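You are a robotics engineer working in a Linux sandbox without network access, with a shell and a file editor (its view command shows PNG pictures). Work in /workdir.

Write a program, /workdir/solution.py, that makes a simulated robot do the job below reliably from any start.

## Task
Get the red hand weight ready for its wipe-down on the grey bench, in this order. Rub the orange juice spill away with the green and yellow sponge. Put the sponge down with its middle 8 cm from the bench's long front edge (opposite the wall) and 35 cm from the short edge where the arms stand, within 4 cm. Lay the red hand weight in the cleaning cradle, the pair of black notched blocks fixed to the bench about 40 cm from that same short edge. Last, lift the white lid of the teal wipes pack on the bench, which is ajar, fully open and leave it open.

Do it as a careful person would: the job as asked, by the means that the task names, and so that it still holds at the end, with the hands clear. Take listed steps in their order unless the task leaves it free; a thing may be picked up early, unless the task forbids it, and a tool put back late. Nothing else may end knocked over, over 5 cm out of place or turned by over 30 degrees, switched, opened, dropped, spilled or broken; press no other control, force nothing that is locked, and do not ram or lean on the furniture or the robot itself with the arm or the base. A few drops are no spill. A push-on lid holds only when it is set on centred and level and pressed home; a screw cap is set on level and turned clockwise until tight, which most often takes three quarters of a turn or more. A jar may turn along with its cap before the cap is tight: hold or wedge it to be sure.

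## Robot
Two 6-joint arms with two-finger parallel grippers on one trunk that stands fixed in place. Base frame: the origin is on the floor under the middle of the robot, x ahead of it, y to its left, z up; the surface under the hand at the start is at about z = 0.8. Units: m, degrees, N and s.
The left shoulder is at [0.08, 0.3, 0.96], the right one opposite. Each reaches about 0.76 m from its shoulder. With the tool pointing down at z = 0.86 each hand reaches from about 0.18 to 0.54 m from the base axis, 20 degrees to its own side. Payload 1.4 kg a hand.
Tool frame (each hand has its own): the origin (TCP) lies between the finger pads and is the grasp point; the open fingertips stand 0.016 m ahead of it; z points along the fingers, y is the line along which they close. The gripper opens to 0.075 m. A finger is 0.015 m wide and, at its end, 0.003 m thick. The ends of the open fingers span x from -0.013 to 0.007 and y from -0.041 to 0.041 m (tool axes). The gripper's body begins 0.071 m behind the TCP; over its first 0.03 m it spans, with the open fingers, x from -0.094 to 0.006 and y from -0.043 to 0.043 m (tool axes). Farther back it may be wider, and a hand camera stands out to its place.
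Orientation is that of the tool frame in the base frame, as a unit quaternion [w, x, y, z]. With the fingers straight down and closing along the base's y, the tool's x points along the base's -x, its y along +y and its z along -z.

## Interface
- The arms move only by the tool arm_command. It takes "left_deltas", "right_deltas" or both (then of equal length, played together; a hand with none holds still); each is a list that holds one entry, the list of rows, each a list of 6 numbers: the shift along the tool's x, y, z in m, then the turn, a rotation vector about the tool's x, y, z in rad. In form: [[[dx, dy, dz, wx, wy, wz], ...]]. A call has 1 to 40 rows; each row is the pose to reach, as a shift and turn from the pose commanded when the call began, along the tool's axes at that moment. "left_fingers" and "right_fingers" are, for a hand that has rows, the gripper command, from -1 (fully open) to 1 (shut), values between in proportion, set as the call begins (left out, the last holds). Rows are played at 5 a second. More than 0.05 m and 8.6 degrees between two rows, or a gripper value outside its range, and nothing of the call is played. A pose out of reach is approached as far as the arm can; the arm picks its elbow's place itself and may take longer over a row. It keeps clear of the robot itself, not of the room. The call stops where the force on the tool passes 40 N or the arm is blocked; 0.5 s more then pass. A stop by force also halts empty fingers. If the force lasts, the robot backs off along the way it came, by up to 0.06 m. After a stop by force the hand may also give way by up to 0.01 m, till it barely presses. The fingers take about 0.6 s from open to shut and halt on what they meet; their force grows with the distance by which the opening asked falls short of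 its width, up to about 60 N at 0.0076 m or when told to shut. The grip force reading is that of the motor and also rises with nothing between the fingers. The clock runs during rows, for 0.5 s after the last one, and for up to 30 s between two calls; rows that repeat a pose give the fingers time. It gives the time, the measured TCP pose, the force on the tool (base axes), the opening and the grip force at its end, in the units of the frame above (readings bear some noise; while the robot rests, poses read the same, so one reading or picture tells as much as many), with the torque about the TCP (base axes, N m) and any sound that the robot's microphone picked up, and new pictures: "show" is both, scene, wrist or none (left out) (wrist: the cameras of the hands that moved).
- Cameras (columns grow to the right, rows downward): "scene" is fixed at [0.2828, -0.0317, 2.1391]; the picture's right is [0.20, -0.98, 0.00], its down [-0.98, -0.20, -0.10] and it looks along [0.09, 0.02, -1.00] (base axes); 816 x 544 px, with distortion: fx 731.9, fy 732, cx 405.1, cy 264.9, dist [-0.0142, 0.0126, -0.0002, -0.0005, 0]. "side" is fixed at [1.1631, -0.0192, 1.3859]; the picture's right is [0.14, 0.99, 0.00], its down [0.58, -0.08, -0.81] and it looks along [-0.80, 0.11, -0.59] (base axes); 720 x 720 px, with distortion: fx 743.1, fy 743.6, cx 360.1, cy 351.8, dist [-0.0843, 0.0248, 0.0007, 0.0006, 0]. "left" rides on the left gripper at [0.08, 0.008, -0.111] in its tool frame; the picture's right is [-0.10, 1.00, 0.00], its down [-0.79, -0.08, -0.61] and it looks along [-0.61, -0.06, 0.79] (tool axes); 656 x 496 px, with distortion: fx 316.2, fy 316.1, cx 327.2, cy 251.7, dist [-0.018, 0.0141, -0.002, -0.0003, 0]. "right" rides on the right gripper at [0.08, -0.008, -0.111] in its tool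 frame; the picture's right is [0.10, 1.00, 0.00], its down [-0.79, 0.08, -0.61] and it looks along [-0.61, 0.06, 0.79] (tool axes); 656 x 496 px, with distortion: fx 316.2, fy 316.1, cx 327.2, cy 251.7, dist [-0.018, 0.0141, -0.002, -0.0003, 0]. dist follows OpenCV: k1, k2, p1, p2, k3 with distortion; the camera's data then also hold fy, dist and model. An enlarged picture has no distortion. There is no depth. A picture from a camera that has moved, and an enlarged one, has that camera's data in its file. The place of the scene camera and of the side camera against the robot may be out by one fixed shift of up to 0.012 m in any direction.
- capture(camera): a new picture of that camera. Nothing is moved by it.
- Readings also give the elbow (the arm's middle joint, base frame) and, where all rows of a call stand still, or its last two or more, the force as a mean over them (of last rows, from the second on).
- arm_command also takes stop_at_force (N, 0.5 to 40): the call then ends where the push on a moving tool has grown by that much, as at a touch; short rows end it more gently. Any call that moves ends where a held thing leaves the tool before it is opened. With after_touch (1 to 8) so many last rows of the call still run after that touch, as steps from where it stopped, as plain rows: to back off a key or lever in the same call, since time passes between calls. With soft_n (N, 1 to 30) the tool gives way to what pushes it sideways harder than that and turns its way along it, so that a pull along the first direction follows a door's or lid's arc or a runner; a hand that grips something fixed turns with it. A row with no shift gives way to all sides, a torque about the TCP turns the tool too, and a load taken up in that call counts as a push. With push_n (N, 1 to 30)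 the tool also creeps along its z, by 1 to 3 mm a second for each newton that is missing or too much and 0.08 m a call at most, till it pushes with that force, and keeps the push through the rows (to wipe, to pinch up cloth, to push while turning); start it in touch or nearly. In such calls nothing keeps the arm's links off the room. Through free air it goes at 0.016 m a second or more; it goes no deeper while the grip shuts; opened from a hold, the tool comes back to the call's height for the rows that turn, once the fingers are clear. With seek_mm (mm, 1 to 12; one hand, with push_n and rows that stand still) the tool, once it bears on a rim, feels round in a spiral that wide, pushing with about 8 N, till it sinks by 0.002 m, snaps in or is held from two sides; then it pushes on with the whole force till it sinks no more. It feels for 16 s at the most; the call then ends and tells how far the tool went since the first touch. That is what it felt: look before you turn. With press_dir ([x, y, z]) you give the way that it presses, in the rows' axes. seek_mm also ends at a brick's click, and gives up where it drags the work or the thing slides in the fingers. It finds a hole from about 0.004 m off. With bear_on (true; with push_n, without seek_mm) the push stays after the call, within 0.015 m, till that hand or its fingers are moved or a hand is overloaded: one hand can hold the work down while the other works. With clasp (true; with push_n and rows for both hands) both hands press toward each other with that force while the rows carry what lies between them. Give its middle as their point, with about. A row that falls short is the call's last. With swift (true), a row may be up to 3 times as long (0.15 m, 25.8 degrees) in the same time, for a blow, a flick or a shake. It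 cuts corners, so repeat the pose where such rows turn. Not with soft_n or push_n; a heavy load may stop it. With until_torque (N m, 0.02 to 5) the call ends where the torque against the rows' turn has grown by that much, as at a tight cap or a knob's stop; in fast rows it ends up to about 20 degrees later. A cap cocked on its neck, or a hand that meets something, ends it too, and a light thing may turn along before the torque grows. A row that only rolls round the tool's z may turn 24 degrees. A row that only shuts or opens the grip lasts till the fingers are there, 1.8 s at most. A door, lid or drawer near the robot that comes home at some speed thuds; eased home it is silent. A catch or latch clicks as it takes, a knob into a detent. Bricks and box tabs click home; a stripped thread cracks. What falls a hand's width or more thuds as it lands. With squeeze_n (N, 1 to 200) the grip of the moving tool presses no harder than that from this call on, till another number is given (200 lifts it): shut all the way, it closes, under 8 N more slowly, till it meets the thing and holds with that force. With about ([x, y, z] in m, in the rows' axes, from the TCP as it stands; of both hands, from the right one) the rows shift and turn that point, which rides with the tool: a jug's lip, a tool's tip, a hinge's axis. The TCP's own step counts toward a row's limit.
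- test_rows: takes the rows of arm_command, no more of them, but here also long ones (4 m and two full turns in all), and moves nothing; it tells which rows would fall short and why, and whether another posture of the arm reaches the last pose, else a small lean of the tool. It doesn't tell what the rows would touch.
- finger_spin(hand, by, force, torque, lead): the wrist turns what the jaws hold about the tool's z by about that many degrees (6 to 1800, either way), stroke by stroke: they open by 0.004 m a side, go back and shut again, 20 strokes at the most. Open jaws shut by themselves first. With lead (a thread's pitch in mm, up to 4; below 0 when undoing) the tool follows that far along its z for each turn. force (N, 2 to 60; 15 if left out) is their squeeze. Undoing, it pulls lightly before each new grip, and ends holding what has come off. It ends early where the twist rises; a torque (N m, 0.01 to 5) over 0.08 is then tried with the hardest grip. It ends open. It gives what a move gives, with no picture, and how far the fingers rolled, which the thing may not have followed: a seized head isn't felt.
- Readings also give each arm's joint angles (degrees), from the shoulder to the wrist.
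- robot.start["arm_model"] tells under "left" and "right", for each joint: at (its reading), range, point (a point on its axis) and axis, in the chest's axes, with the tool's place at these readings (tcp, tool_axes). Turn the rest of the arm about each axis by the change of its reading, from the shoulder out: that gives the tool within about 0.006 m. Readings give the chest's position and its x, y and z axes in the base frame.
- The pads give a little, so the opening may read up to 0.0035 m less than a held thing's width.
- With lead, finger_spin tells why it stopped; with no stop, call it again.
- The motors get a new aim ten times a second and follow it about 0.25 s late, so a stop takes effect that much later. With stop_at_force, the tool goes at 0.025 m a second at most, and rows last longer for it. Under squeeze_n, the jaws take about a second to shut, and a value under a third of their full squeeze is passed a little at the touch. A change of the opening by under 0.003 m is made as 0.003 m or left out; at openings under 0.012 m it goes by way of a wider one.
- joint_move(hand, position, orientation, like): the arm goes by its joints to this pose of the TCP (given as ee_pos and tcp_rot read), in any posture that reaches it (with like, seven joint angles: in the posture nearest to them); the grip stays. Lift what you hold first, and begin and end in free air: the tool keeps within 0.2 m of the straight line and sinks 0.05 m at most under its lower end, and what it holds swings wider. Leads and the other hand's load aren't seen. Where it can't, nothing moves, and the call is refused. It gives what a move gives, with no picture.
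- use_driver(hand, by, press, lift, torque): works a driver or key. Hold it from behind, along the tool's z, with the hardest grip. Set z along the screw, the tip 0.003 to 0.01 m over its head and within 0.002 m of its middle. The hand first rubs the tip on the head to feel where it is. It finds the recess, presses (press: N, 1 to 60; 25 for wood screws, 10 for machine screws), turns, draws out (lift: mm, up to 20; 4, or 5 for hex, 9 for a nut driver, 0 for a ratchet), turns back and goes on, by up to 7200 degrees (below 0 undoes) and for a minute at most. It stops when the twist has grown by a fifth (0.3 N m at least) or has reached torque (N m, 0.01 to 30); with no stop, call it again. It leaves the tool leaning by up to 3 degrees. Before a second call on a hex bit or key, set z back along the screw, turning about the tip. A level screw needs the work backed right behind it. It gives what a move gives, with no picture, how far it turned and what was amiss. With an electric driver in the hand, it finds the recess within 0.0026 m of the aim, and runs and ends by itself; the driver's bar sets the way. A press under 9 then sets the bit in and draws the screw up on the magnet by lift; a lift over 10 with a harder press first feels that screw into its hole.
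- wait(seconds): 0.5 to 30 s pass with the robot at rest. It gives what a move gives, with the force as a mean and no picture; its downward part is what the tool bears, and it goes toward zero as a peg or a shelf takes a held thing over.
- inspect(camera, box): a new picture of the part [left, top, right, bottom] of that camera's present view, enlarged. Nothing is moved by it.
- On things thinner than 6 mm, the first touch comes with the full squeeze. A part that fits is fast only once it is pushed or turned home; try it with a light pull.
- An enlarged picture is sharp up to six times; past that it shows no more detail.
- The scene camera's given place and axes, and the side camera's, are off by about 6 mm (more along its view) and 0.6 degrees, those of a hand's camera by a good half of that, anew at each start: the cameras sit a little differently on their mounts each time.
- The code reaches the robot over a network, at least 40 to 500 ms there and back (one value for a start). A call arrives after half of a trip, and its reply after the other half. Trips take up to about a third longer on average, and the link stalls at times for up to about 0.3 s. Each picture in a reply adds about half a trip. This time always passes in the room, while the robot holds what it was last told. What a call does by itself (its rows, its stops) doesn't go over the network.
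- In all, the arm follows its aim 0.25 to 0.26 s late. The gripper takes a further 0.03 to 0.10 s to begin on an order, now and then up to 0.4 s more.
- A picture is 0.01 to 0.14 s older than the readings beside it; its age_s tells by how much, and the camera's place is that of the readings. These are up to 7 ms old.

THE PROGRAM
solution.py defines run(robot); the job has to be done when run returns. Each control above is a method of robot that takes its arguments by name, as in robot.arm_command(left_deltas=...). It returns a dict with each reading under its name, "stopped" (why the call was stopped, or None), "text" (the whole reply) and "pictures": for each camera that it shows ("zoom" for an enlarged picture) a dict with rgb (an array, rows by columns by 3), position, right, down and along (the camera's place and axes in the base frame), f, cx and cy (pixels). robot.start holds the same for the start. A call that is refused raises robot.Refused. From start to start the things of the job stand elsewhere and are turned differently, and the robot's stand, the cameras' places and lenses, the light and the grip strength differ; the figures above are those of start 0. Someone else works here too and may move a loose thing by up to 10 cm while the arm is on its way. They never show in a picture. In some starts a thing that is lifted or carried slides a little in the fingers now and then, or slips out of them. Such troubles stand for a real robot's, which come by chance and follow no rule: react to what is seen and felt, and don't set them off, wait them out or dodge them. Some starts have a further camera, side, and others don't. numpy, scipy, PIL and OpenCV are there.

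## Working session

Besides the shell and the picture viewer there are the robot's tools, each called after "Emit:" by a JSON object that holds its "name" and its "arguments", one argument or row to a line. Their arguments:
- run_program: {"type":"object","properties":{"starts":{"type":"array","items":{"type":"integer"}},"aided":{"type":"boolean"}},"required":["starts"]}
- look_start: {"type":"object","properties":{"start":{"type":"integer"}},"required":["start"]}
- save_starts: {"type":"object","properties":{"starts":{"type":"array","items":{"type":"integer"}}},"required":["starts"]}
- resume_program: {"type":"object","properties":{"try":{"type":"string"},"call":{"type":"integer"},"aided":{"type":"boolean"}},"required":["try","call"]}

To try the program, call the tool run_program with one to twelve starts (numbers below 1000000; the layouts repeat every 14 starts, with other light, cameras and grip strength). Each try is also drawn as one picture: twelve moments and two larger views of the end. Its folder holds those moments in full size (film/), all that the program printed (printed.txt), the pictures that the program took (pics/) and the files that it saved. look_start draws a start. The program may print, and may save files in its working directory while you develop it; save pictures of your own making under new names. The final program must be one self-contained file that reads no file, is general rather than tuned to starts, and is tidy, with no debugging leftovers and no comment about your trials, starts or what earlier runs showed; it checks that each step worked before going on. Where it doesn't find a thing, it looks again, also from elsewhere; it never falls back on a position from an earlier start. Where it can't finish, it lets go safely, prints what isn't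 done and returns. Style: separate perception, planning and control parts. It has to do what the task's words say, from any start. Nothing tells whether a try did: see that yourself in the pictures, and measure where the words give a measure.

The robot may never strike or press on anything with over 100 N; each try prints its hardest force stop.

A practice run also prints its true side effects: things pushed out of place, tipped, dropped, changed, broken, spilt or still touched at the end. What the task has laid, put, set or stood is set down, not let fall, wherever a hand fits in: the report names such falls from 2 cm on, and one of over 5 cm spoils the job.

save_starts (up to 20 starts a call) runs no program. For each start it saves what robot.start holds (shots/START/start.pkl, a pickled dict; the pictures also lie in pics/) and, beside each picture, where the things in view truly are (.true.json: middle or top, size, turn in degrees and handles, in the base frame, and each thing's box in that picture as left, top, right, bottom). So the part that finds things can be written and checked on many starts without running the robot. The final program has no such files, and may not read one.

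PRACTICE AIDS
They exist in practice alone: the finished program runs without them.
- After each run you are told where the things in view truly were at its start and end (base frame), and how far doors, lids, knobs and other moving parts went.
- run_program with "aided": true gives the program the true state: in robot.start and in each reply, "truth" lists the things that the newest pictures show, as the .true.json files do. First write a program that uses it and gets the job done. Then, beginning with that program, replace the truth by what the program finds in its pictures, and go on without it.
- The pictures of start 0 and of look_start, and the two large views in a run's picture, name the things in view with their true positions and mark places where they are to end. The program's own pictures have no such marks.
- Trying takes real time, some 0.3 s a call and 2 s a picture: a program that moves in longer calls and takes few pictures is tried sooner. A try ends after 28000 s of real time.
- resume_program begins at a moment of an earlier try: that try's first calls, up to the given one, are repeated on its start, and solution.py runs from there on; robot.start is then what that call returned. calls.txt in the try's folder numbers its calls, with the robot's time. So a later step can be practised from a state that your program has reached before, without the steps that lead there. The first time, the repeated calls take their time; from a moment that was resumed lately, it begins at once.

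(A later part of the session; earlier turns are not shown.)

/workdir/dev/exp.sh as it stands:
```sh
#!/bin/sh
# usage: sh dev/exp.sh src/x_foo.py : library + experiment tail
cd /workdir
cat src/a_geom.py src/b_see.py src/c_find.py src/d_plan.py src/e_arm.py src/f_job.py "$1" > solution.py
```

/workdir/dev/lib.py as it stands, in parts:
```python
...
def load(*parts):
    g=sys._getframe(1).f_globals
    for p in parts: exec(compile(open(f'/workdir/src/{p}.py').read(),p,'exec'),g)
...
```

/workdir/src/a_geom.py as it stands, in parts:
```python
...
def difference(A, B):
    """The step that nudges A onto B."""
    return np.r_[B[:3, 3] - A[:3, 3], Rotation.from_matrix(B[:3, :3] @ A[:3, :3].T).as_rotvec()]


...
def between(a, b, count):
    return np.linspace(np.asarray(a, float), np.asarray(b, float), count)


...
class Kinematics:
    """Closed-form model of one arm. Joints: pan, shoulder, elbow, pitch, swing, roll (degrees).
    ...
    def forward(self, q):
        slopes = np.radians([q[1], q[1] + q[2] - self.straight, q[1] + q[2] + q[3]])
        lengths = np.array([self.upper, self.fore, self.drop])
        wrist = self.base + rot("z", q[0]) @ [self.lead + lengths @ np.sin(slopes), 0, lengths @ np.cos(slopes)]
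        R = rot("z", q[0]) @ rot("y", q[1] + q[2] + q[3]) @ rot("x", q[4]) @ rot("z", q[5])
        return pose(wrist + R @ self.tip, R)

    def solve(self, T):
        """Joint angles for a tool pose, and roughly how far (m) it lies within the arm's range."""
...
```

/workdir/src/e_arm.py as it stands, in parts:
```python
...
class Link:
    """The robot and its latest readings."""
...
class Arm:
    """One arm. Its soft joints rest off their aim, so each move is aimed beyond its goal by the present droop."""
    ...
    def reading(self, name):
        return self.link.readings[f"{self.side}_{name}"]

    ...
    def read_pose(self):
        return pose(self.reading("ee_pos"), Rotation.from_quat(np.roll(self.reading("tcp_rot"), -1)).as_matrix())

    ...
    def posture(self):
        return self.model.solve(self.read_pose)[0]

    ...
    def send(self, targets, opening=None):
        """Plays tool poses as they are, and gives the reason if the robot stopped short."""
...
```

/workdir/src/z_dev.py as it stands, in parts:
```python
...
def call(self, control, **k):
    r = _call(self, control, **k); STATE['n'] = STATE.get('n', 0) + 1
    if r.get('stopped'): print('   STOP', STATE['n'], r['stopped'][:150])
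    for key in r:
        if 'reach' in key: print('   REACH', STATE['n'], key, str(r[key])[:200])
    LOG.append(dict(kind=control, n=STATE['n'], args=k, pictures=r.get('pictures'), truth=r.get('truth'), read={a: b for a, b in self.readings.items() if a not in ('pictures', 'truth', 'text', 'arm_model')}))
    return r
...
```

```bash
cd /workdir && cat > src/x_e5.py <<'E'

import pickle
def run(robot):
    np.set_printoptions(precision=3, suppress=True, linewidth=200)
    st = pickle.load(open('/workdir/shots/1/start.pkl', 'rb')) if False else None
    link = Link(robot)
    class R: pass
    arm = Arm.__new__(Arm); arm.link, arm.side = link, 'right'
    start = dict(robot.start); start['arm_model'] = start.get('arm_model', MODEL)
    arm.model = Kinematics(start, 'right')
    arm.aim = np.array([[-0.4609263596943342, -0.8649273035389942, 0.1986143260988336, 0.3541302526676346], [-0.5358993572618771, 0.44967192722766247, 0.714567727195727, 0.21760699979925452], [-0.7073604242712738, 0.22292581155201482, -0.6707796305185774, 0.9673742193297955], [0.0, 0.0, 0.0, 1.0]])
    def go(name, dq, rows):
        q0 = arm.model.solve(arm.aim)[0]
        targets = [arm.model.forward(q) for q in between(q0, q0 + dq, rows + 1)[1:]]
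        p0 = arm.read_pose[:3, 3]
        s = arm.send(targets)
        e = difference(arm.read_pose, targets[-1])
        print(name, 'err', np.linalg.norm(e[:3]).round(3), np.degrees(np.linalg.norm(e[3:])).round(1), 'moved', np.linalg.norm(arm.read_pose[:3, 3] - p0).round(3), 'z', arm.read_pose[2, 3].round(3), 'droop', (q0 + dq - arm.posture).round(1), 'q', arm.posture.round(), 'F', arm.reading('wrist_force'), s and s[:60])
        if s:
            go('  relift', np.array([0, -5, -4, -10, 0, 0.]), 8)
    go('up', np.array([0, -12, 0, 0, 0, 0.]), 8)
    go('over', np.array([-30, -3, -2, -12, 0, -50.]), 14)
    for k in range(3):
        go('pitch up', np.array([0, 2, 0, -8, 0, 0.]), 4)
        go('tiny pitch', np.array([0, 0, 0, -1, 0, 0.]), 2)
        go('shoulder up', np.array([0, -3, -3, 3, 0, 0.]), 4)
        go('tiny shoulder', np.array([0, -0.3, -0.3, 0, 0, 0.]), 2)
        go('all up', np.array([0, -2, -2, -5, 0, 0.]), 4)
        go('tiny all', np.array([0, -0.3, -0.3, -0.5, 0, 0.]), 2)
        go('hold', np.zeros(6), 4)
        go('side', np.array([1.5, 0, 0, 0, 0, 0.]), 2)
        go('out', np.array([0, 14, -4, -2, 0, 0.]), 8)
E
python3 - <<'E'
import pickle
s=pickle.load(open('/workdir/shots/1/start.pkl','rb'))
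open('/workdir/src/x_e5.py','a').write('\nMODEL = '+repr(s['arm_model'])+'\n')
print(repr(s['arm_model'])[:600])
E
sh dev/exp.sh src/x_e5.py
```

```text
{'left': {'at': [-44.42, 26.96, 0.0, 92.25, 60.08, 90.5, -44.2], 'range': [[-148.0, 173.0], [-88.0, 118.0], [0.0, 0.0], [2.0, 175.0], [-88.0, 88.0], [2.0, 178.0], [-118.0, 118.0]], 'point': [[0.06, 0.3, -0.0409], [0.0743, 0.314, 0.0], [0.0743, 0.314, 0.0], [0.1598, 0.3978, 0.2353], [0.3334, 0.5679, 0.1681], [0.3623, 0.5962, 0.0946], [0.3342, 0.5691, 0.0588]], 'axis': [[0.0, 0.0, -1.0], [-0.6999, 0.7142, 0.0], [0.0, 0.0, 0.0], [-0.6999, 0.7142, 0.0], [-0.6999, 0.7142, 0.0], [0.7142, 0.6999, 0.0123], [-0.0027, -0.0149, 0.9999]], 'slides': [False, False, False, False, False, False, False], 'tcp':
```

Emit:
{"name": "resume_program", "arguments": {
  "try": "008_start1",
  "call": 81
}}

```text
start 1: the program ran to its end; ended at 322 s after 73 calls; force stops 0; side effects: red hand weight is still touched; picture: runs/009_start1/film.png
truly, at the start (base frame, m): sponge middle [0.555, 0.287, 0.816]; cleaning bench top top [0.98, -0.04, 0.8], turned 90.0 degrees; hand weight middle [0.352, 0.177, 0.826], turned 151.0 degrees; right cleaning cradle top [0.68, -0.06, 0.804], turned 90.0 degrees; bench wipes pack lid middle [0.437, -0.045, 0.873], turned to 30.0 degrees (shut 0.0, open 150.0); dial middle [0.48, -0.33, 0.848], turned to 0.3 degrees (shut 0.0, open 355.0); kitchen timer middle [0.48, -0.33, 0.817], turned -180.0 degrees; paper cup middle [0.36, -0.33, 0.856], turned 90.0 degrees; kitchen scale tare button middle [0.745, -0.214, 0.819], slid to -0.0 (shut 0.0, open 0.002); wipes pack middle [0.43, -0.045, 0.823], turned 180.0 degrees; kitchen scale middle [0.8, -0.3, 0.809], turned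 180.0 degrees
truly, at the end (base frame, m): sponge middle [0.63, 0.277, 0.816]; cleaning bench top top [0.98, -0.04, 0.8], turned 90.0 degrees; hand weight middle [0.299, -0.172, 1.08], turned 120.0 degrees; right cleaning cradle top [0.68, -0.06, 0.804], turned 90.0 degrees; bench wipes pack lid middle [0.437, -0.045, 0.873], turned to 30.0 degrees (shut 0.0, open 150.0); paper cup middle [0.36, -0.33, 0.856], turned 90.0 degrees; wipes pack middle [0.43, -0.045, 0.823], turned 180.0 degrees; dial middle [0.48, -0.33, 0.848], turned to 0.3 degrees (shut 0.0, open 355.0); kitchen timer middle [0.48, -0.33, 0.817], turned -180.0 degrees
truly, parts that move: bench wipes pack lid turns from 0 (shut) to 150 (open) degrees: 30 at the start, 30 to 30 on the way, 30 at the end; dial turns from 0 (shut) to 355 (open) degrees: 0.3 at the start, 0.3 to 0.3 on the way, 0.3 at the end; kitchen scale tare button slides from 0 (shut) to 2 (open) mm: -0 at the start, -0 to -0 on the way, -0 at the end; right bench drawer slides from 0 (shut) to 360 (open) mm: 0 at the start, 0 to 0 on the way, 0 at the end; middle bench drawer slides from 0 (shut) to 360 (open) mm: 0 at the start, 0 to 0 on the way, 0 at the end
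.3, 0.3, -9.5] None
hold err 0.035 5.8 moved 0.0 z 1.092 droop [-0.  -2.5 -3.  -0.1 -1.1 -0.1] q [ 25. -57. 139.  24.  -7.  -8.] F [15.2, -3.0, -6.9] None
side err 0.036 6.0 moved 0.002 z 1.093 droop [ 1.6 -2.6 -2.9 -0.2 -0.3  0.2] q [ 25. -57. 139.  24.  -7.  -9.] F [18.0, -8.4, -8.9] None
out err 0.008 1.0 moved 0.03 z 1.103 droop [-0.5  1.3 -0.3 -2.  -0.8  0. ] q [ 27. -47. 132.  24.  -7.  -9.] F [-0.5, -1.6, -13.6] None
pitch up err 0.011 2.7 moved 0.027 z 1.122 droop [-0.7  0.7  1.  -4.4 -0.9  0.2] q [ 27. -44. 131.  18.  -7.  -9.] F [-0.7, -1.3, -11.9] None
tiny pitch err 0.083 18.3 moved 0.07 z 1.056 droop [ -0.4  -1.   -1.8 -15.4  -0.3  -0.3] q [ 27. -43. 133.  28.  -8.  -8.] F [-2.0, -0.4, -9.3] stopped in row 2 (right hand): the arm was blocked; the comm
  relift err 0.099 19.0 moved 0.016 z 1.051 droop [  0.2  -0.9  -6.  -12.    0.1  -0.3] q [ 26. -47. 135.  30.  -8.  -8.] F [-1.0, -0.6, -8.0] stopped in row 8 (right hand): the arm was blocked; the comm
  relift err 0.099 19.4 moved 0.014 z 1.045 droop [ -0.4  -1.8  -5.8 -11.8  -1.   -0.3] q [ 27. -50. 137.  32.  -7.  -8.] F [0.1, 0.1, -8.1] stopped in row 8 (right hand): the arm was blocked (forearm 
  relift err 0.032 4.9 moved 0.059 z 1.102 droop [ 0.9 -1.9 -2.9 -0.1  0.3  0.1] q [ 26. -53. 136.  22.  -7.  -8.] F [7.5, 3.5, -12.4] None
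shoulder up err 0.041 5.9 moved 0.019 z 1.118 droop [ 1.5 -2.4 -4.2  0.9  0.3 -0.2] q [ 25. -55. 134.  24.  -7.  -7.] F [18.5, 0.0, -6.1] None
tiny shoulder err 0.043 6.3 moved 0.002 z 1.119 droop [ 1.6 -2.6 -4.4  0.8  0.4 -0.2] q [ 25. -56. 134.  24.  -7.  -8.] F [19.9, -2.4, -6.1] None
all up err 0.151 30.1 moved 0.069 z 1.054 droop [  2.5  -5.4  -9.  -15.6   0.9  -0.6] q [ 24. -55. 137.  36.  -8.  -7.] F [0.6, -2.3, -8.1] stopped in row 3 (right hand): the arm was blocked (forearm 
  relift err 0.039 6.5 moved 0.052 z 1.104 droop [-0.3 -2.6 -3.2 -0.4 -1.8 -0. ] q [ 25. -57. 136.  26.  -6.  -7.] F [17.3, -6.8, -8.9] None
tiny all err 0.041 7.1 moved 0.003 z 1.107 droop [-0.4 -3.  -3.2 -0.7 -2.1 -0.1] q [ 25. -57. 136.  26.  -5.  -7.] F [19.2, -7.3, -7.3] None
hold err 0.041 6.9 moved 0.0 z 1.107 droop [-0.5 -2.9 -3.3 -0.5 -2.2 -0.1] q [ 25. -57. 136.  26.  -5.  -7.] F [18.2, -5.6, -6.6] None
side err 0.04 6.6 moved 0.004 z 1.109 droop [ 1.2 -3.  -3.2 -0.2 -0.7  0.3] q [ 25. -57. 136.  25.  -7.  -7.] F [18.7, -6.0, -5.5] None
out err 0.008 1.1 moved 0.032 z 1.122 droop [-0.2  1.  -0.2 -1.9 -0.   0.2] q [ 26. -47. 129.  25.  -8.  -7.] F [-2.8, 1.2, -17.7] None
```

```bash
cd /workdir; cat runs/009_start1/printed.txt | cut -c1-230
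```

```text
up err 0.085 13.6 moved 0.114 z 1.004 droop [ 0.1 -5.1 -2.1 -6.4 -1.8  0.6] q [ 56.  37.  60.  38. -12.   4.] F [1.2, 2.2, -12.5] None
over err 0.189 32.4 moved 0.322 z 0.999 droop [  0.   -8.5  -4.8 -18.5  -0.5  -2.2] q [ 26.  37.  61.  39. -13. -43.] F [1.0, 1.5, -9.9] stopped in row 14 (right hand): the arm was blocked; the com
  relift err 0.114 18.4 moved 0.009 z 1.001 droop [ 0.1 -1.7 -9.2 -7.1 -0.  -1.4] q [ 26.  34.  66.  36. -13. -41.] F [2.0, 0.9, -10.2] stopped in row 8 (right hand): the arm was blocked; the comm
  relift err 0.114 18.5 moved 0.004 z 1.002 droop [-0.  -3.4 -6.7 -8.1  0.3 -1. ] q [ 26.  32.  69.  34. -13. -40.] F [1.1, 0.4, -8.9] stopped in row 8 (right hand): the arm was blocked; the comm
  relift err 0.116 19.2 moved 0.009 z 1.002 droop [-0.1 -2.7 -7.5 -8.5 -0.  -1.5] q [ 26.  30.  72.  32. -13. -39.] F [1.2, 0.4, -8.4] stopped in row 8 (right hand): the arm was blocked; the comm
  relift err 0.111 18.3 moved 0.01 z 1.008 droop [-0.1 -2.2 -7.5 -8.4 -0.  -1.2] q [ 26.  27.  76.  31. -13. -38.] F [0.3, -0.1, -8.6] stopped in row 8 (right hand): the arm was blocked; the comm
  relift err 0.123 19.9 moved 0.011 z 0.999 droop [ 0.1 -3.8 -7.3 -8.5  0.3 -1.3] q [ 26.  26.  79.  29. -13. -36.] F [1.4, 1.7, -10.3] stopped in row 8 (right hand): the arm was blocked; the comm
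  relift err 0.113 18.8 moved 0.007 z 1.001 droop [-0.  -3.2 -6.5 -8.8 -0.1 -1.1] q [ 26.  24.  82.  28. -13. -35.] F [0.3, 0.6, -7.8] stopped in row 8 (right hand): the arm was blocked; the comm
  relift err 0.11 18.7 moved 0.009 z 1.005 droop [-0.  -2.8 -6.4 -9.2 -0.1 -1.1] q [ 26.  22.  84.  27. -13. -34.] F [0.0, 0.3, -8.4] stopped in row 8 (right hand): the arm was blocked; the comm
  relift err 0.111 18.8 moved 0.011 z 1.008 droop [-0.1 -2.4 -7.  -9.1 -0.2 -1.1] q [ 26.  19.  87.  26. -13. -33.] F [0.4, 0.1, -9.6] stopped in row 8 (right hand): the arm was blocked; the comm
  relift err 0.106 18.3 moved 0.011 z 1.016 droop [-0.1 -2.3 -6.4 -9.3 -0.4 -1.2] q [ 27.  17.  89.  25. -13. -32.] F [0.6, 0.5, -9.8] stopped in row 8 (right hand): the arm was blocked; the comm
  relift err 0.107 18.4 moved 0.01 z 1.021 droop [-0.  -2.6 -6.3 -9.2 -0.2 -1.1] q [ 27.  14.  92.  25. -12. -31.] F [0.6, -0.9, -9.4] stopped in row 8 (right hand): the arm was blocked; the comm
  relift err 0.11 19.2 moved 0.011 z 1.024 droop [ 0.  -2.5 -6.4 -9.9 -0.  -1.1] q [ 27.  12.  94.  25. -12. -29.] F [1.6, -0.2, -9.2] stopped in row 8 (right hand): the arm was blocked; the comm
  relift err 0.109 18.7 moved 0.01 z 1.027 droop [-0.1 -2.4 -6.7 -9.2 -0.3 -1.1] q [ 27.   9.  97.  24. -12. -28.] F [1.2, 0.0, -10.0] stopped in row 8 (right hand): the arm was blocked; the comm
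  relift err 0.107 18.7 moved 0.011 z 1.031 droop [ 0.  -2.5 -6.1 -9.9 -0.2 -0.7] q [ 27.   7.  99.  24. -12. -28.] F [0.5, 0.1, -9.7] stopped in row 8 (right hand): the arm was blocked; the comm
  relift err 0.106 18.6 moved 0.01 z 1.035 droop [-0.  -2.6 -6.2 -9.7 -0.1 -0.8] q [ 27.   4. 101.  23. -12. -27.] F [0.1, 0.0, -9.6] stopped in row 8 (right hand): the arm was blocked; the comm
  relift err 0.107 18.8 moved 0.012 z 1.037 droop [ 0.  -2.3 -6.5 -9.9 -0.1 -0.7] q [ 27.   1. 104.  23. -12. -26.] F [-0.2, -0.1, -9.6] stopped in row 8 (right hand): the arm was blocked; the comm
  relift err 0.105 18.9 moved 0.013 z 1.041 droop [ -0.   -2.1  -6.2 -10.4  -0.1  -0.7] q [ 27.  -1. 106.  24. -12. -25.] F [0.6, -0.7, -9.3] stopped in row 8 (right hand): the arm was blocked; the comm
  relift err 0.105 18.6 moved 0.013 z 1.044 droop [ -0.1  -2.   -6.5 -10.   -0.4  -0.7] q [ 27.  -4. 108.  24. -11. -25.] F [-0.4, 0.2, -9.3] stopped in row 8 (right hand): the arm was blocked; the comm
  relift err 0.105 19.1 moved 0.013 z 1.046 droop [ -0.1  -2.2  -6.1 -10.6  -0.1  -0.9] q [ 27.  -7. 111.  24. -11. -24.] F [0.0, -0.7, -9.3] stopped in row 8 (right hand): the arm was blocked; the comm
  relift err 0.102 18.7 moved 0.012 z 1.049 droop [  0.   -2.2  -5.9 -10.4   0.   -1.1] q [ 27. -10. 112.  25. -11. -23.] F [-0.9, -0.7, -10.0] stopped in row 8 (right hand): the arm was blocked; the comm
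  relift err 0.026 3.2 moved 0.075 z 1.123 droop [-0.2  0.3 -3.2 -0.3 -0.2 -0.1] q [ 27. -15. 112.  15. -11. -23.] F [-2.3, -1.5, -15.0] None
pitch up err 0.108 20.1 moved 0.061 z 1.062 droop [ -0.1  -1.3  -5.9 -12.7   0.   -1.1] q [ 27. -12. 114.  19. -11. -22.] F [-0.6, -0.9, -9.6] stopped in row 4 (right hand): the arm was blocked; the comm
  relift err 0.106 19.1 moved 0.014 z 1.063 droop [ -0.2  -1.8  -6.4 -10.8  -0.5  -0.8] q [ 27. -15. 117.  20. -11. -21.] F [-0.2, -0.6, -9.5] stopped in row 8 (right hand): the arm was blocked; the comm
  relift err 0.108 19.6 moved 0.016 z 1.06 droop [ -0.   -1.9  -6.4 -11.2   0.1  -0.8] q [ 27. -18. 119.  21. -11. -20.] F [-1.3, -0.7, -9.5] stopped in row 8 (right hand): the arm was blocked; the comm
  relift err 0.103 18.9 moved 0.016 z 1.061 droop [ -0.3  -1.2  -6.4 -11.2  -0.5  -0.9] q [ 27. -22. 121.  22. -10. -19.] F [-0.4, 0.3, -8.6] stopped in row 8 (right hand): the arm was blocked; the comm
  relift err 0.102 19.3 moved 0.014 z 1.061 droop [ -0.1  -1.9  -5.7 -11.5  -0.4  -0.8] q [ 27. -25. 123.  24. -10. -18.] F [-0.1, -0.1, -9.0] stopped in row 8 (right hand): the arm was blocked; the comm
  relift err 0.025 3.0 moved 0.072 z 1.133 droop [-0.1  0.7 -3.4 -0.2 -0.3 -0.2] q [ 28. -31. 122.  14. -10. -18.] F [-0.2, -1.6, -14.4] None
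tiny pitch err 0.103 19.3 moved 0.074 z 1.063 droop [ -0.   -1.2  -6.3 -11.7  -0.1  -0.8] q [ 28. -29. 125.  25. -10. -17.] F [-1.0, 0.1, -8.5] stopped in row 2 (right hand): the arm was blocked; the comm
  relift err 0.102 19.1 moved 0.017 z 1.061 droop [ -0.2  -0.9  -6.3 -11.8  -0.4  -1. ] q [ 28. -33. 128.  26.  -9. -17.] F [-0.7, -0.6, -8.4] stopped in row 8 (right hand): the arm was blocked; the comm
  relift err 0.097 18.3 moved 0.014 z 1.063 droop [ -0.3  -1.2  -5.8 -11.2  -0.2  -0.7] q [ 28. -37. 129.  28.  -9. -16.] F [-1.1, -0.7, -9.2] stopped in row 8 (right hand): the arm was blocked; the comm
  relift err 0.022 3.2 moved 0.071 z 1.133 droop [ 0.7  0.1 -2.4 -0.8  0.8 -0.2] q [ 27. -42. 128.  18. -10. -16.] F [-0.6, -0.4, -16.2] None
shoulder up err 0.101 18.6 moved 0.063 z 1.084 droop [  0.1   0.3  -7.2 -11.4  -0.   -1.2] q [ 28. -45. 130.  32.  -9. -15.] F [-1.0, -1.4, -9.9] stopped in row 4 (right hand): the arm was blocked; the comm
  relift err 0.104 20.7 moved 0.018 z 1.072 droop [  0.4  -2.4  -6.1 -12.1   0.2  -0.7] q [ 27. -48. 132.  34.  -9. -14.] F [-0.6, -1.8, -10.0] stopped in row 8 (right hand): the arm was blocked (forearm 
  relift err 0.039 6.4 moved 0.055 z 1.124 droop [-0.5 -3.2 -2.8 -0.3 -1.2 -0.1] q [ 28. -49. 130.  25.  -8. -14.] F [14.5, -0.3, -8.2] None
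tiny shoulder err 0.108 22.3 moved 0.071 z 1.058 droop [  0.   -4.8  -5.9 -11.5  -0.8  -0.6] q [ 27. -48. 133.  36.  -9. -13.] F [-0.1, -0.8, -8.2] stopped in row 2 (right hand): the arm was blocked (forearm 
  relift err 0.036 5.4 moved 0.056 z 1.11 droop [ 0.3 -2.1 -3.4  0.3 -1.1 -0.1] q [ 27. -51. 133.  25.  -7. -13.] F [13.1, -4.3, -12.2] None
all up err 0.054 8.3 moved 0.029 z 1.138 droop [ 0.4 -3.6 -4.4 -0.2 -1.2 -0.1] q [ 27. -52. 132.  21.  -7. -13.] F [22.6, -1.3, -2.9] None
tiny all err 0.053 8.2 moved 0.007 z 1.145 droop [ 0.9 -3.4 -4.3 -0.4 -0.  -0.3] q [ 27. -52. 131.  21.  -9. -13.] F [18.4, 2.3, -6.1] None
hold err 0.052 8.1 moved 0.0 z 1.145 droop [ 1.1 -3.3 -4.3 -0.4  0.3 -0.3] q [ 26. -52. 131.  21.  -9. -13.] F [18.7, 1.2, -4.8] None
side err 0.053 8.5 moved 0.001 z 1.145 droop [ 2.2 -3.3 -4.2 -0.4 -0.8 -0. ] q [ 27. -52. 131.  21.  -8. -13.] F [25.6, -10.7, -3.2] None
out err 0.013 2.0 moved 0.036 z 1.162 droop [-0.7  1.4 -0.6 -2.8 -0.5  0.1] q [ 30. -43. 123.  21.  -8. -13.] F [-1.6, -0.5, -14.2] None
pitch up err 0.017 3.6 moved 0.025 z 1.18 droop [-0.6  1.1  0.1 -4.9 -0.5  0.1] q [ 30. -41. 123.  15.  -8. -13.] F [-3.2, -1.2, -15.3] None
tiny pitch err 0.101 21.5 moved 0.081 z 1.101 droop [ -0.6  -1.   -3.  -17.4  -0.1  -0.5] q [ 30. -38. 126.  27.  -8. -13.] F [-0.6, -0.2, -9.6] stopped in row 2 (right hand): the arm was blocked; the comm
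  relift err 0.104 19.2 moved 0.02 z 1.094 droop [ -0.1  -0.3  -6.8 -12.   -0.2  -0.6] q [ 30. -43. 129.  29.  -8. -12.] F [-0.2, -0.6, -9.9] stopped in row 8 (right hand): the arm was blocked; the comm
  relift err 0.107 21.4 moved 0.017 z 1.081 droop [  0.6  -3.3  -5.6 -12.4   0.3  -0.5] q [ 29. -45. 130.  31.  -9. -12.] F [-1.7, -0.8, -8.9] stopped in row 8 (right hand): the arm was blocked (forearm 
  relift err 0.11 21.7 moved 0.019 z 1.063 droop [  0.   -4.1  -6.3 -11.2  -0.8  -0.6] q [ 29. -46. 133.  32.  -8. -11.] F [0.0, -1.9, -8.3] stopped in row 8 (right hand): the arm was blocked (forearm 
  relift err 0.106 21.4 moved 0.017 z 1.048 droop [  0.5  -3.9  -6.  -11.4   0.1  -0.8] q [ 29. -47. 135.  34.  -8. -10.] F [-0.5, -2.1, -9.4] stopped in row 8 (right hand): the arm was blocked (forearm 
  relift err 0.102 20.5 moved 0.015 z 1.036 droop [  0.9  -3.5  -6.1 -10.8   0.3  -0.4] q [ 28. -48. 137.  34.  -8. -10.] F [-1.0, -0.6, -8.4] stopped in row 8 (right hand): the arm was blocked (forearm 
  relift err 0.037 5.9 moved 0.055 z 1.086 droop [ 0.2 -2.7 -3.1 -0.  -0.7 -0.2] q [ 28. -51. 136.  25.  -7. -10.] F [13.4, 4.4, -11.3] None
shoulder up err 0.113 22.1 moved 0.06 z 1.034 droop [ 0.8 -6.1 -7.9 -8.  -0.5 -0.8] q [ 27. -50. 138.  35.  -8.  -9.] F [-0.1, -1.0, -6.9] stopped in row 4 (right hand): the arm was blocked (forearm 
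  relift err 0.035 5.8 moved 0.055 z 1.085 droop [ 0.7 -2.2 -3.  -0.6 -0.1 -0. ] q [ 26. -53. 137.  26.  -7.  -9.] F [14.0, -2.3, -9.5] None
tiny shoulder err 0.033 5.5 moved 0.006 z 1.09 droop [ 0.9 -2.4 -2.7 -0.4  0.3  0.1] q [ 26. -53. 136.  26.  -8.  -9.] F [15.6, -2.6, -7.8] None
all up err 0.121 24.4 moved 0.048 z 1.046 droop [  1.6  -4.7  -7.  -12.5   0.5  -0.6] q [ 25. -53. 138.  33.  -8.  -9.] F [-0.5, -2.1, -9.1] stopped in row 4 (right hand): the arm was blocked; the comm
  relift err 0.101 20.6 moved 0.014 z 1.035 droop [  0.6  -3.5  -5.6 -11.4  -0.3  -0.1] q [ 25. -54. 140.  34.  -8.  -8.] F [-0.5, -2.2, -9.9] stopped in row 8 (right hand): the arm was blocked (forearm 
  relift err 0.037 6.2 moved 0.055 z 1.085 droop [-0.3 -3.  -3.   0.  -1.7 -0.1] q [ 25. -56. 139.  24.  -6.  -8.] F [17.0, -1.7, -4.0] None
tiny all err 0.035 5.8 moved 0.007 z 1.092 droop [-0.  -2.6 -3.  -0.2 -1.  -0.2] q [ 25. -57. 139.  24.  -7.  -8.] F [15.3, 0.3, -9.5] None
hold err 0.035 5.8 moved 0.0 z 1.092 droop [-0.  -2.5 -3.  -0.1 -1.1 -0.1] q [ 25. -57. 139.  24.  -7.  -8.] F [15.2, -3.0, -6.9] None
side err 0.036 6.0 moved 0.002 z 1.093 droop [ 1.6 -2.6 -2.9 -0.2 -0.3  0.2] q [ 25. -57. 139.  24.  -7.  -9.] F [18.0, -8.4, -8.9] None
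out err 0.008 1.0 moved 0.03 z 1.103 droop [-0.5  1.3 -0.3 -2.  -0.8  0. ] q [ 27. -47. 132.  24.  -7.  -9.] F [-0.5, -1.6, -13.6] None
pitch up err 0.011 2.7 moved 0.027 z 1.122 droop [-0.7  0.7  1.  -4.4 -0.9  0.2] q [ 27. -44. 131.  18.  -7.  -9.] F [-0.7, -1.3, -11.9] None
tiny pitch err 0.083 18.3 moved 0.07 z 1.056 droop [ -0.4  -1.   -1.8 -15.4  -0.3  -0.3] q [ 27. -43. 133.  28.  -8.  -8.] F [-2.0, -0.4, -9.3] stopped in row 2 (right hand): the arm was blocked; the comm
  relift err 0.099 19.0 moved 0.016 z 1.051 droop [  0.2  -0.9  -6.  -12.    0.1  -0.3] q [ 26. -47. 135.  30.  -8.  -8.] F [-1.0, -0.6, -8.0] stopped in row 8 (right hand): the arm was blocked; the comm
  relift err 0.099 19.4 moved 0.014 z 1.045 droop [ -0.4  -1.8  -5.8 -11.8  -1.   -0.3] q [ 27. -50. 137.  32.  -7.  -8.] F [0.1, 0.1, -8.1] stopped in row 8 (right hand): the arm was blocked (forearm 
  relift err 0.032 4.9 moved 0.059 z 1.102 droop [ 0.9 -1.9 -2.9 -0.1  0.3  0.1] q [ 26. -53. 136.  22.  -7.  -8.] F [7.5, 3.5, -12.4] None
shoulder up err 0.041 5.9 moved 0.019 z 1.118 droop [ 1.5 -2.4 -4.2  0.9  0.3 -0.2] q [ 25. -55. 134.  24.  -7.  -7.] F [18.5, 0.0, -6.1] None
tiny shoulder err 0.043 6.3 moved 0.002 z 1.119 droop [ 1.6 -2.6 -4.4  0.8  0.4 -0.2] q [ 25. -56. 134.  24.  -7.  -8.] F [19.9, -2.4, -6.1] None
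all up err 0.151 30.1 moved 0.069 z 1.054 droop [  2.5  -5.4  -9.  -15.6   0.9  -0.6] q [ 24. -55. 137.  36.  -8.  -7.] F [0.6, -2.3, -8.1] stopped in row 3 (right hand): the arm was blocked (forearm 
  relift err 0.039 6.5 moved 0.052 z 1.104 droop [-0.3 -2.6 -3.2 -0.4 -1.8 -0. ] q [ 25. -57. 136.  26.  -6.  -7.] F [17.3, -6.8, -8.9] None
tiny all err 0.041 7.1 moved 0.003 z 1.107 droop [-0.4 -3.  -3.2 -0.7 -2.1 -0.1] q [ 25. -57. 136.  26.  -5.  -7.] F [19.2, -7.3, -7.3] None
hold err 0.041 6.9 moved 0.0 z 1.107 droop [-0.5 -2.9 -3.3 -0.5 -2.2 -0.1] q [ 25. -57. 136.  26.  -5.  -7.] F [18.2, -5.6, -6.6] None
side err 0.04 6.6 moved 0.004 z 1.109 droop [ 1.2 -3.  -3.2 -0.2 -0.7  0.3] q [ 25. -57. 136.  25.  -7.  -7.] F [18.7, -6.0, -5.5] None
out err 0.008 1.1 moved 0.032 z 1.122 droop [-0.2  1.  -0.2 -1.9 -0.   0.2] q [ 26. -47. 129.  25.  -8.  -7.] F [-2.8, 1.2, -17.7] None
```

```bash
cd /workdir && python3 - <<'E'
import pickle
s=pickle.load(open('/workdir/shots/1/start.pkl','rb'))
open('/workdir/src/x_e5.py','w').write('''
def run(robot):
    np.set_printoptions(precision=3, suppress=True, linewidth=200)
    link = Link(robot)
    arm = Arm.__new__(Arm); arm.link, arm.side = link, 'right'
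    start = dict(robot.start); start['arm_model'] = start.get('arm_model', MODEL)
    arm.model = Kinematics(start, 'right')
    arm.aim = np.array([[-0.4609263596943342, -0.8649273035389942, 0.1986143260988336, 0.3541302526676346], [-0.5358993572618771, 0.44967192722766247, 0.714567727195727, 0.21760699979925452], [-0.7073604242712738, 0.22292581155201482, -0.6707796305185774, 0.9673742193297955], [0.0, 0.0, 0.0, 1.0]])
    def go(name, *legs):
        q = arm.model.solve(arm.aim)[0]; targets = []
        for dq, rows in legs:
            targets += [arm.model.forward(x) for x in between(q, q + np.array(dq), rows + 1)[1:]]; q = q + np.array(dq)
        before = arm.read_pose
        s = arm.send(targets)
        if s: arm.aim = before
        at = before if s else arm.read_pose
        e = difference(at, targets[-1])
        print(name, 'err', np.linalg.norm(e[:3]).round(3), e[:3], np.degrees(np.linalg.norm(e[3:])).round(1), 'z', arm.read_pose[2, 3].round(3), 'droop', (q - arm.model.solve(at)[0]).round(1), 'q', arm.posture.round(1), 'F', arm.reading('wrist_force'), s and s[:60])
        if s: print(link.readings['text'][:900])
        return s
    go('up', ([0, -14, 0, 0, 0, 0], 6))
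    if go('fold', ([-30, -35, 35, -30, 0, -50], 14), ([0, 2.5, 2.5, 3.5, 0, 0], 2)): return
    for dq in [[0, 0, 0, -1, 0, 0]] * 6 + [[0, 0, -0.6, 0, 0, 0]] * 6 + [[0, -0.6, 0, 0, 0, 0]] * 6:
        if go('step', (dq, 1)): break
    if go('out', ([0, 30, -50, 15, 0, 0], 14), ([0, 2.5, 2.5, 3.5, 0, 0], 2)): return
    for dq in [[0, -0.6, 0, 0, 0, 0]] * 6 + [[0, 0, -0.6, 0, 0, 0]] * 6 + [[0, 0, 0, -1, 0, 0]] * 6:
        if go('step', (dq, 1)): break
'''+'\nMODEL = '+repr(s['arm_model'])+'\n')
E
sh dev/exp.sh src/x_e5.py
```

```text
(no output)
```

Emit:
{"name": "resume_program", "arguments": {
  "try": "008_start1",
  "call": 81
}}

```text
start 1: the program ran to its end; ended at 148 s after 2 calls; force stops 0; side effects: red hand weight is still touched; picture: runs/010_start1/film.png
truly, at the start (base frame, m): sponge middle [0.555, 0.287, 0.816]; cleaning bench top top [0.98, -0.04, 0.8], turned 90.0 degrees; hand weight middle [0.352, 0.177, 0.826], turned 151.0 degrees; right cleaning cradle top [0.68, -0.06, 0.804], turned 90.0 degrees; bench wipes pack lid middle [0.437, -0.045, 0.873], turned to 30.0 degrees (shut 0.0, open 150.0); dial middle [0.48, -0.33, 0.848], turned to 0.3 degrees (shut 0.0, open 355.0); kitchen timer middle [0.48, -0.33, 0.817], turned -180.0 degrees; paper cup middle [0.36, -0.33, 0.856], turned 90.0 degrees; kitchen scale tare button middle [0.745, -0.214, 0.819], slid to -0.0 (shut 0.0, open 0.002); wipes pack middle [0.43, -0.045, 0.823], turned 180.0 degrees; kitchen scale middle [0.8, -0.3, 0.809], turned 180.0 degrees
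truly, at the end (base frame, m): sponge middle [0.63, 0.277, 0.816]; cleaning bench top top [0.98, -0.04, 0.8], turned 90.0 degrees; hand weight middle [0.455, -0.102, 1.033], turned 156.0 degrees; right cleaning cradle top [0.68, -0.06, 0.804], turned 90.0 degrees; bench wipes pack lid middle [0.437, -0.045, 0.873], turned to 30.0 degrees (shut 0.0, open 150.0); wet wipe middle [0.43, -0.045, 0.834], its own corners [[0.448, 0.035, 0.833], [0.412, 0.035, 0.834], [0.412, -0.125, 0.834], [0.448, -0.125, 0.833]], 39% lying open; wipes pack middle [0.43, -0.045, 0.823], turned 180.0 degrees; dial middle [0.48, -0.33, 0.848], turned to 0.3 degrees (shut 0.0, open 355.0); paper cup middle [0.36, -0.33, 0.856], turned 90.0 degrees; kitchen timer middle [0.48, -0.33, 0.817], turned -180.0 degrees; kitchen scale tare button middle [0.745, -0.214, 0.819], slid to -0.0 (shut 0.0, open 0.002)
truly, parts that move: bench wipes pack lid turns from 0 (shut) to 150 (open) degrees: 30 at the start, 30 to 30 on the way, 30 at the end; dial turns from 0 (shut) to 355 (open) degrees: 0.3 at the start, 0.3 to 0.3 on the way, 0.3 at the end; kitchen scale tare button slides from 0 (shut) to 2 (open) mm: -0 at the start, -0 to -0 on the way, -0 at the end; right bench drawer slides from 0 (shut) to 360 (open) mm: 0 at the start, 0 to 0 on the way, 0 at the end
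up err 0.087 [0.003 0.016 0.085] 13.9 z 1.021 droop [ 0.2 -4.9 -2.8 -6.2 -1.5  0.5] q [ 56.1  34.4  60.9  38.2 -11.8   4.6] F [-3.2, -5.7, -14.5] None
fold err 0.356 [ 0.155 -0.261  0.187] 61.9 z 1.051 droop [-29.8 -37.4  34.7 -32.7  -1.5 -49.5] q [ 26.6   2.1 100.4  26.7 -13.  -42. ] F [0.1, -0.9, -9.3] stopped in row 16 (right hand): the arm was blocked; the com
clock: 147.8
left_ee_pos: [0.3015, 0.5022, 1.0076]
left_tcp_rot: [0.171, -0.338, 0.923, 0.065]
left_wrist_force: [-0.2, -1.2, -0.9]
left_wrist_torque: [-0.02, -0.02, -0.02]
left_width: 0.075
left_finger_force: 0.1
left_joint angles: [-39.8, -0.4, 0.0, 98.8, 60.4, 90.4, 0.3]
left_elbow: [0.0739, 0.312, 1.224]
right_ee_pos: [0.4578, -0.0911, 1.0507]
right_tcp_rot: [0.436, -0.546, 0.714, 0.044]
right_wrist_force: [0.1, -0.9, -9.3]
right_wrist_torque: [0.16, -0.34, 0.06]
right_width: 0.0288
right_finger_force: 60.3
right_joint angles: [26.6, 2.0, 0.0, 100.5, 26.6, 77.0, -42.0]
right_elbow: [0.0859, -0.287, 1.224]
right joints allow a turn about the tool's z of: [160.0, -70.0]
chest position: [0.0003, 0.0, 0.96]
chest axes: [[1.0, 0.0, -0.0002], [0.0, 1.0, 0.0], [0.0002, 0.0, 1.0]]
stops so far: 1
stopped in row 16 (right hand): the arm was blocked; the commanded pose is now the measured one
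```

```bash
cd /workdir; cat runs/010_start1/printed.txt | cut -c1-330
```

```text
up err 0.087 [0.003 0.016 0.085] 13.9 z 1.021 droop [ 0.2 -4.9 -2.8 -6.2 -1.5  0.5] q [ 56.1  34.4  60.9  38.2 -11.8   4.6] F [-3.2, -5.7, -14.5] None
fold err 0.356 [ 0.155 -0.261  0.187] 61.9 z 1.051 droop [-29.8 -37.4  34.7 -32.7  -1.5 -49.5] q [ 26.6   2.1 100.4  26.7 -13.  -42. ] F [0.1, -0.9, -9.3] stopped in row 16 (right hand): the arm was blocked; the com
clock: 147.8
left_ee_pos: [0.3015, 0.5022, 1.0076]
left_tcp_rot: [0.171, -0.338, 0.923, 0.065]
left_wrist_force: [-0.2, -1.2, -0.9]
left_wrist_torque: [-0.02, -0.02, -0.02]
left_width: 0.075
left_finger_force: 0.1
left_joint angles: [-39.8, -0.4, 0.0, 98.8, 60.4, 90.4, 0.3]
left_elbow: [0.0739, 0.312, 1.224]
right_ee_pos: [0.4578, -0.0911, 1.0507]
right_tcp_rot: [0.436, -0.546, 0.714, 0.044]
right_wrist_force: [0.1, -0.9, -9.3]
right_wrist_torque: [0.16, -0.34, 0.06]
right_width: 0.0288
right_finger_force: 60.3
right_joint angles: [26.6, 2.0, 0.0, 100.5, 26.6, 77.0, -42.0]
right_elbow: [0.0859, -0.287, 1.224]
right joints allow a turn about the tool's z of: [160.0, -70.0]
chest position: [0.0003, 0.0, 0.96]
chest axes: [[1.0, 0.0, -0.0002], [0.0, 1.0, 0.0], [0.0002, 0.0, 1.0]]
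stops so far: 1
stopped in row 16 (right hand): the arm was blocked; the commanded pose is now the measured one
```

```bash
cd /workdir && python3 - <<'E'
s=open('/workdir/src/x_e5.py').read()
a=s.index("    go('up'"); b=s.index("\nMODEL")
s=s[:a]+'''    go('up', ([0, -14, 0, 0, 0, 0], 6))
    if go('out', ([-30, 14, -38, 36, 0, -50], 14)): return
    for dq in [[0, -1.5, -1.5, 3, 0, 0]] * 2 + [[0, -1, -1, 0, 0, 0]] * 3:
        if go('step', (dq, 2)): break
    if go('fold', ([0, -40, 75, -42, 0, 0], 14)): return
    for dq in [[0, 0, 0, -3, 0, 0]] * 20:
        if go('step', (dq, 2)): break
'''+s[b:]
open('/workdir/src/x_e5.py','w').write(s)
E
sh dev/exp.sh src/x_e5.py
```

```text
(no output)
```

Emit:
{"name": "resume_program", "arguments": {
  "try": "008_start1",
  "call": 81
}}

```text
start 1: the program ran to its end; ended at 171 s after 18 calls; force stops 0; side effects: red hand weight is still touched; picture: runs/011_start1/film.png
truly, at the start (base frame, m): sponge middle [0.555, 0.287, 0.816]; cleaning bench top top [0.98, -0.04, 0.8], turned 90.0 degrees; hand weight middle [0.352, 0.177, 0.826], turned 151.0 degrees; right cleaning cradle top [0.68, -0.06, 0.804], turned 90.0 degrees; bench wipes pack lid middle [0.437, -0.045, 0.873], turned to 30.0 degrees (shut 0.0, open 150.0); dial middle [0.48, -0.33, 0.848], turned to 0.3 degrees (shut 0.0, open 355.0); kitchen timer middle [0.48, -0.33, 0.817], turned -180.0 degrees; paper cup middle [0.36, -0.33, 0.856], turned 90.0 degrees; kitchen scale tare button middle [0.745, -0.214, 0.819], slid to -0.0 (shut 0.0, open 0.002); wipes pack middle [0.43, -0.045, 0.823], turned 180.0 degrees; kitchen scale middle [0.8, -0.3, 0.809], turned 180.0 degrees
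truly, at the end (base frame, m): sponge middle [0.63, 0.277, 0.816]; cleaning bench top top [0.98, -0.04, 0.8], turned 90.0 degrees; hand weight middle [0.495, -0.084, 1.128], turned 162.0 degrees; right cleaning cradle top [0.68, -0.06, 0.804], turned 90.0 degrees; bench wipes pack lid middle [0.437, -0.045, 0.873], turned to 30.0 degrees (shut 0.0, open 150.0); wipes pack middle [0.43, -0.045, 0.823], turned 180.0 degrees; dial middle [0.48, -0.33, 0.848], turned to 0.3 degrees (shut 0.0, open 355.0); paper cup middle [0.36, -0.33, 0.856], turned 90.0 degrees; kitchen timer middle [0.48, -0.33, 0.817], turned -180.0 degrees; kitchen scale tare button middle [0.745, -0.214, 0.819], slid to -0.0 (shut 0.0, open 0.002)
truly, parts that move: bench wipes pack lid turns from 0 (shut) to 150 (open) degrees: 30 at the start, 30 to 30 on the way, 30 at the end; dial turns from 0 (shut) to 355 (open) degrees: 0.3 at the start, 0.3 to 0.3 on the way, 0.3 at the end; kitchen scale tare button slides from 0 (shut) to 2 (open) mm: -0 at the start, -0 to -0 on the way, -0 at the end; right bench drawer slides from 0 (shut) to 360 (open) mm: 0 at the start, 0 to 0 on the way, 0 at the end
17  0.014] 22.1 z 1.152 droop [ -0.1 -38.1  65.7 -49.5  -0.5  -0.8] q [ 26.4  35.6  23.4  78.5 -12.9 -44.1] F [7.2, 1.9, 1.6] None
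step err 0.04 [-0.029 -0.014  0.025] 25.1 z 1.152 droop [ -0.1 -38.2  65.9 -52.6  -0.5  -0.8] q [ 26.4  35.7  23.2  78.6 -12.9 -44.1] F [7.9, 2.4, 1.9] None
step err 0.044 [-0.023 -0.011  0.036] 28.0 z 1.152 droop [ -0.1 -37.6  64.5 -54.7  -0.5  -0.9] q [ 26.4  35.1  24.5  77.8 -12.8 -44. ] F [7.6, 2.0, 1.8] None
step err 0.048 [-0.009 -0.005  0.047] 32.4 z 1.152 droop [  0.  -37.5  65.9 -60.9   0.2   0.6] q [ 26.3  35.   23.2  80.9 -13.5 -45.5] F [6.6, 3.3, -4.0] None
step err 0.059 [-0.005 -0.003  0.059] 35.4 z 1.152 droop [  0.  -37.6  66.1 -64.    0.2   0.6] q [ 26.3  35.1  22.9  81.1 -13.5 -45.5] F [5.8, 2.8, -3.6] None
step err 0.067 [-0.005 -0.003  0.066] 36.8 z 1.157 droop [  0.  -37.1  65.3 -65.1   0.2   0.7] q [ 26.3  34.6  23.8  79.1 -13.5 -45.6] F [6.4, 2.8, -6.1] None
step err 0.07 [-0.008 -0.004  0.069] 37.1 z 1.166 droop [ -0.  -37.1  66.1 -66.3   0.1   0.7] q [ 26.4  34.6  22.9  77.3 -13.5 -45.6] F [5.4, 2.8, -5.3] None
step err 0.074 [-0.01  -0.005  0.073] 37.7 z 1.175 droop [  0.  -36.1  65.  -66.7   0.1   0.6] q [ 26.3  33.6  24.1  74.7 -13.5 -45.5] F [5.6, 2.7, -5.0] None
step err 0.077 [-0.012 -0.005  0.076] 38.3 z 1.184 droop [  0.  -36.   65.6 -68.1   0.    0.7] q [ 26.3  33.5  23.5  73.1 -13.4 -45.5] F [4.8, 3.8, -4.4] None
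step err 0.09 [-0.01  -0.005  0.089] 41.3 z 1.135 droop [  0.  -36.   65.6 -71.1   0.    0.7] q [ 26.3  37.7  22.   81.7 -13.5 -44.6] F [1.8, 1.1, -7.4] stopped in row 2 (right hand): the arm was blocked; the comm
clock: 170.6
left_ee_pos: [0.3011, 0.502, 1.0076]
left_tcp_rot: [0.171, -0.338, 0.923, 0.065]
left_wrist_force: [-0.5, -0.4, -0.9]
left_wrist_torque: [-0.02, 0.0, -0.03]
left_width: 0.075
left_finger_force: 0.1
left_joint angles: [-39.8, -0.5, 0.0, 98.9, 60.5, 90.4, 0.3]
left_elbow: [0.074, 0.3111, 1.224]
right_ee_pos: [0.4955, -0.0754, 1.1351]
right_tcp_rot: [0.342, -0.575, 0.741, 0.057]
right_wrist_force: [1.8, 1.1, -7.4]
right_wrist_torque: [0.04, 0.03, 0.0]
right_width: 0.0288
right_finger_force: 59.3
right_joint angles: [26.3, 45.5, 0.0, 6.0, 89.9, 76.6, -44.5]
right_elbow: [0.247, -0.208, 1.145]
right joints allow a turn about the tool's z of: [0.0, 0.0]
chest position: [0.0003, 0.0, 0.96]
chest axes: [[1.0, 0.0, -0.0003], [0.0, 1.0, 0.0], [0.0003, 0.0, 1.0]]
stops so far: 1
stopped in row 2 (right hand): the arm was blocked; the commanded pose is now the measured one
```

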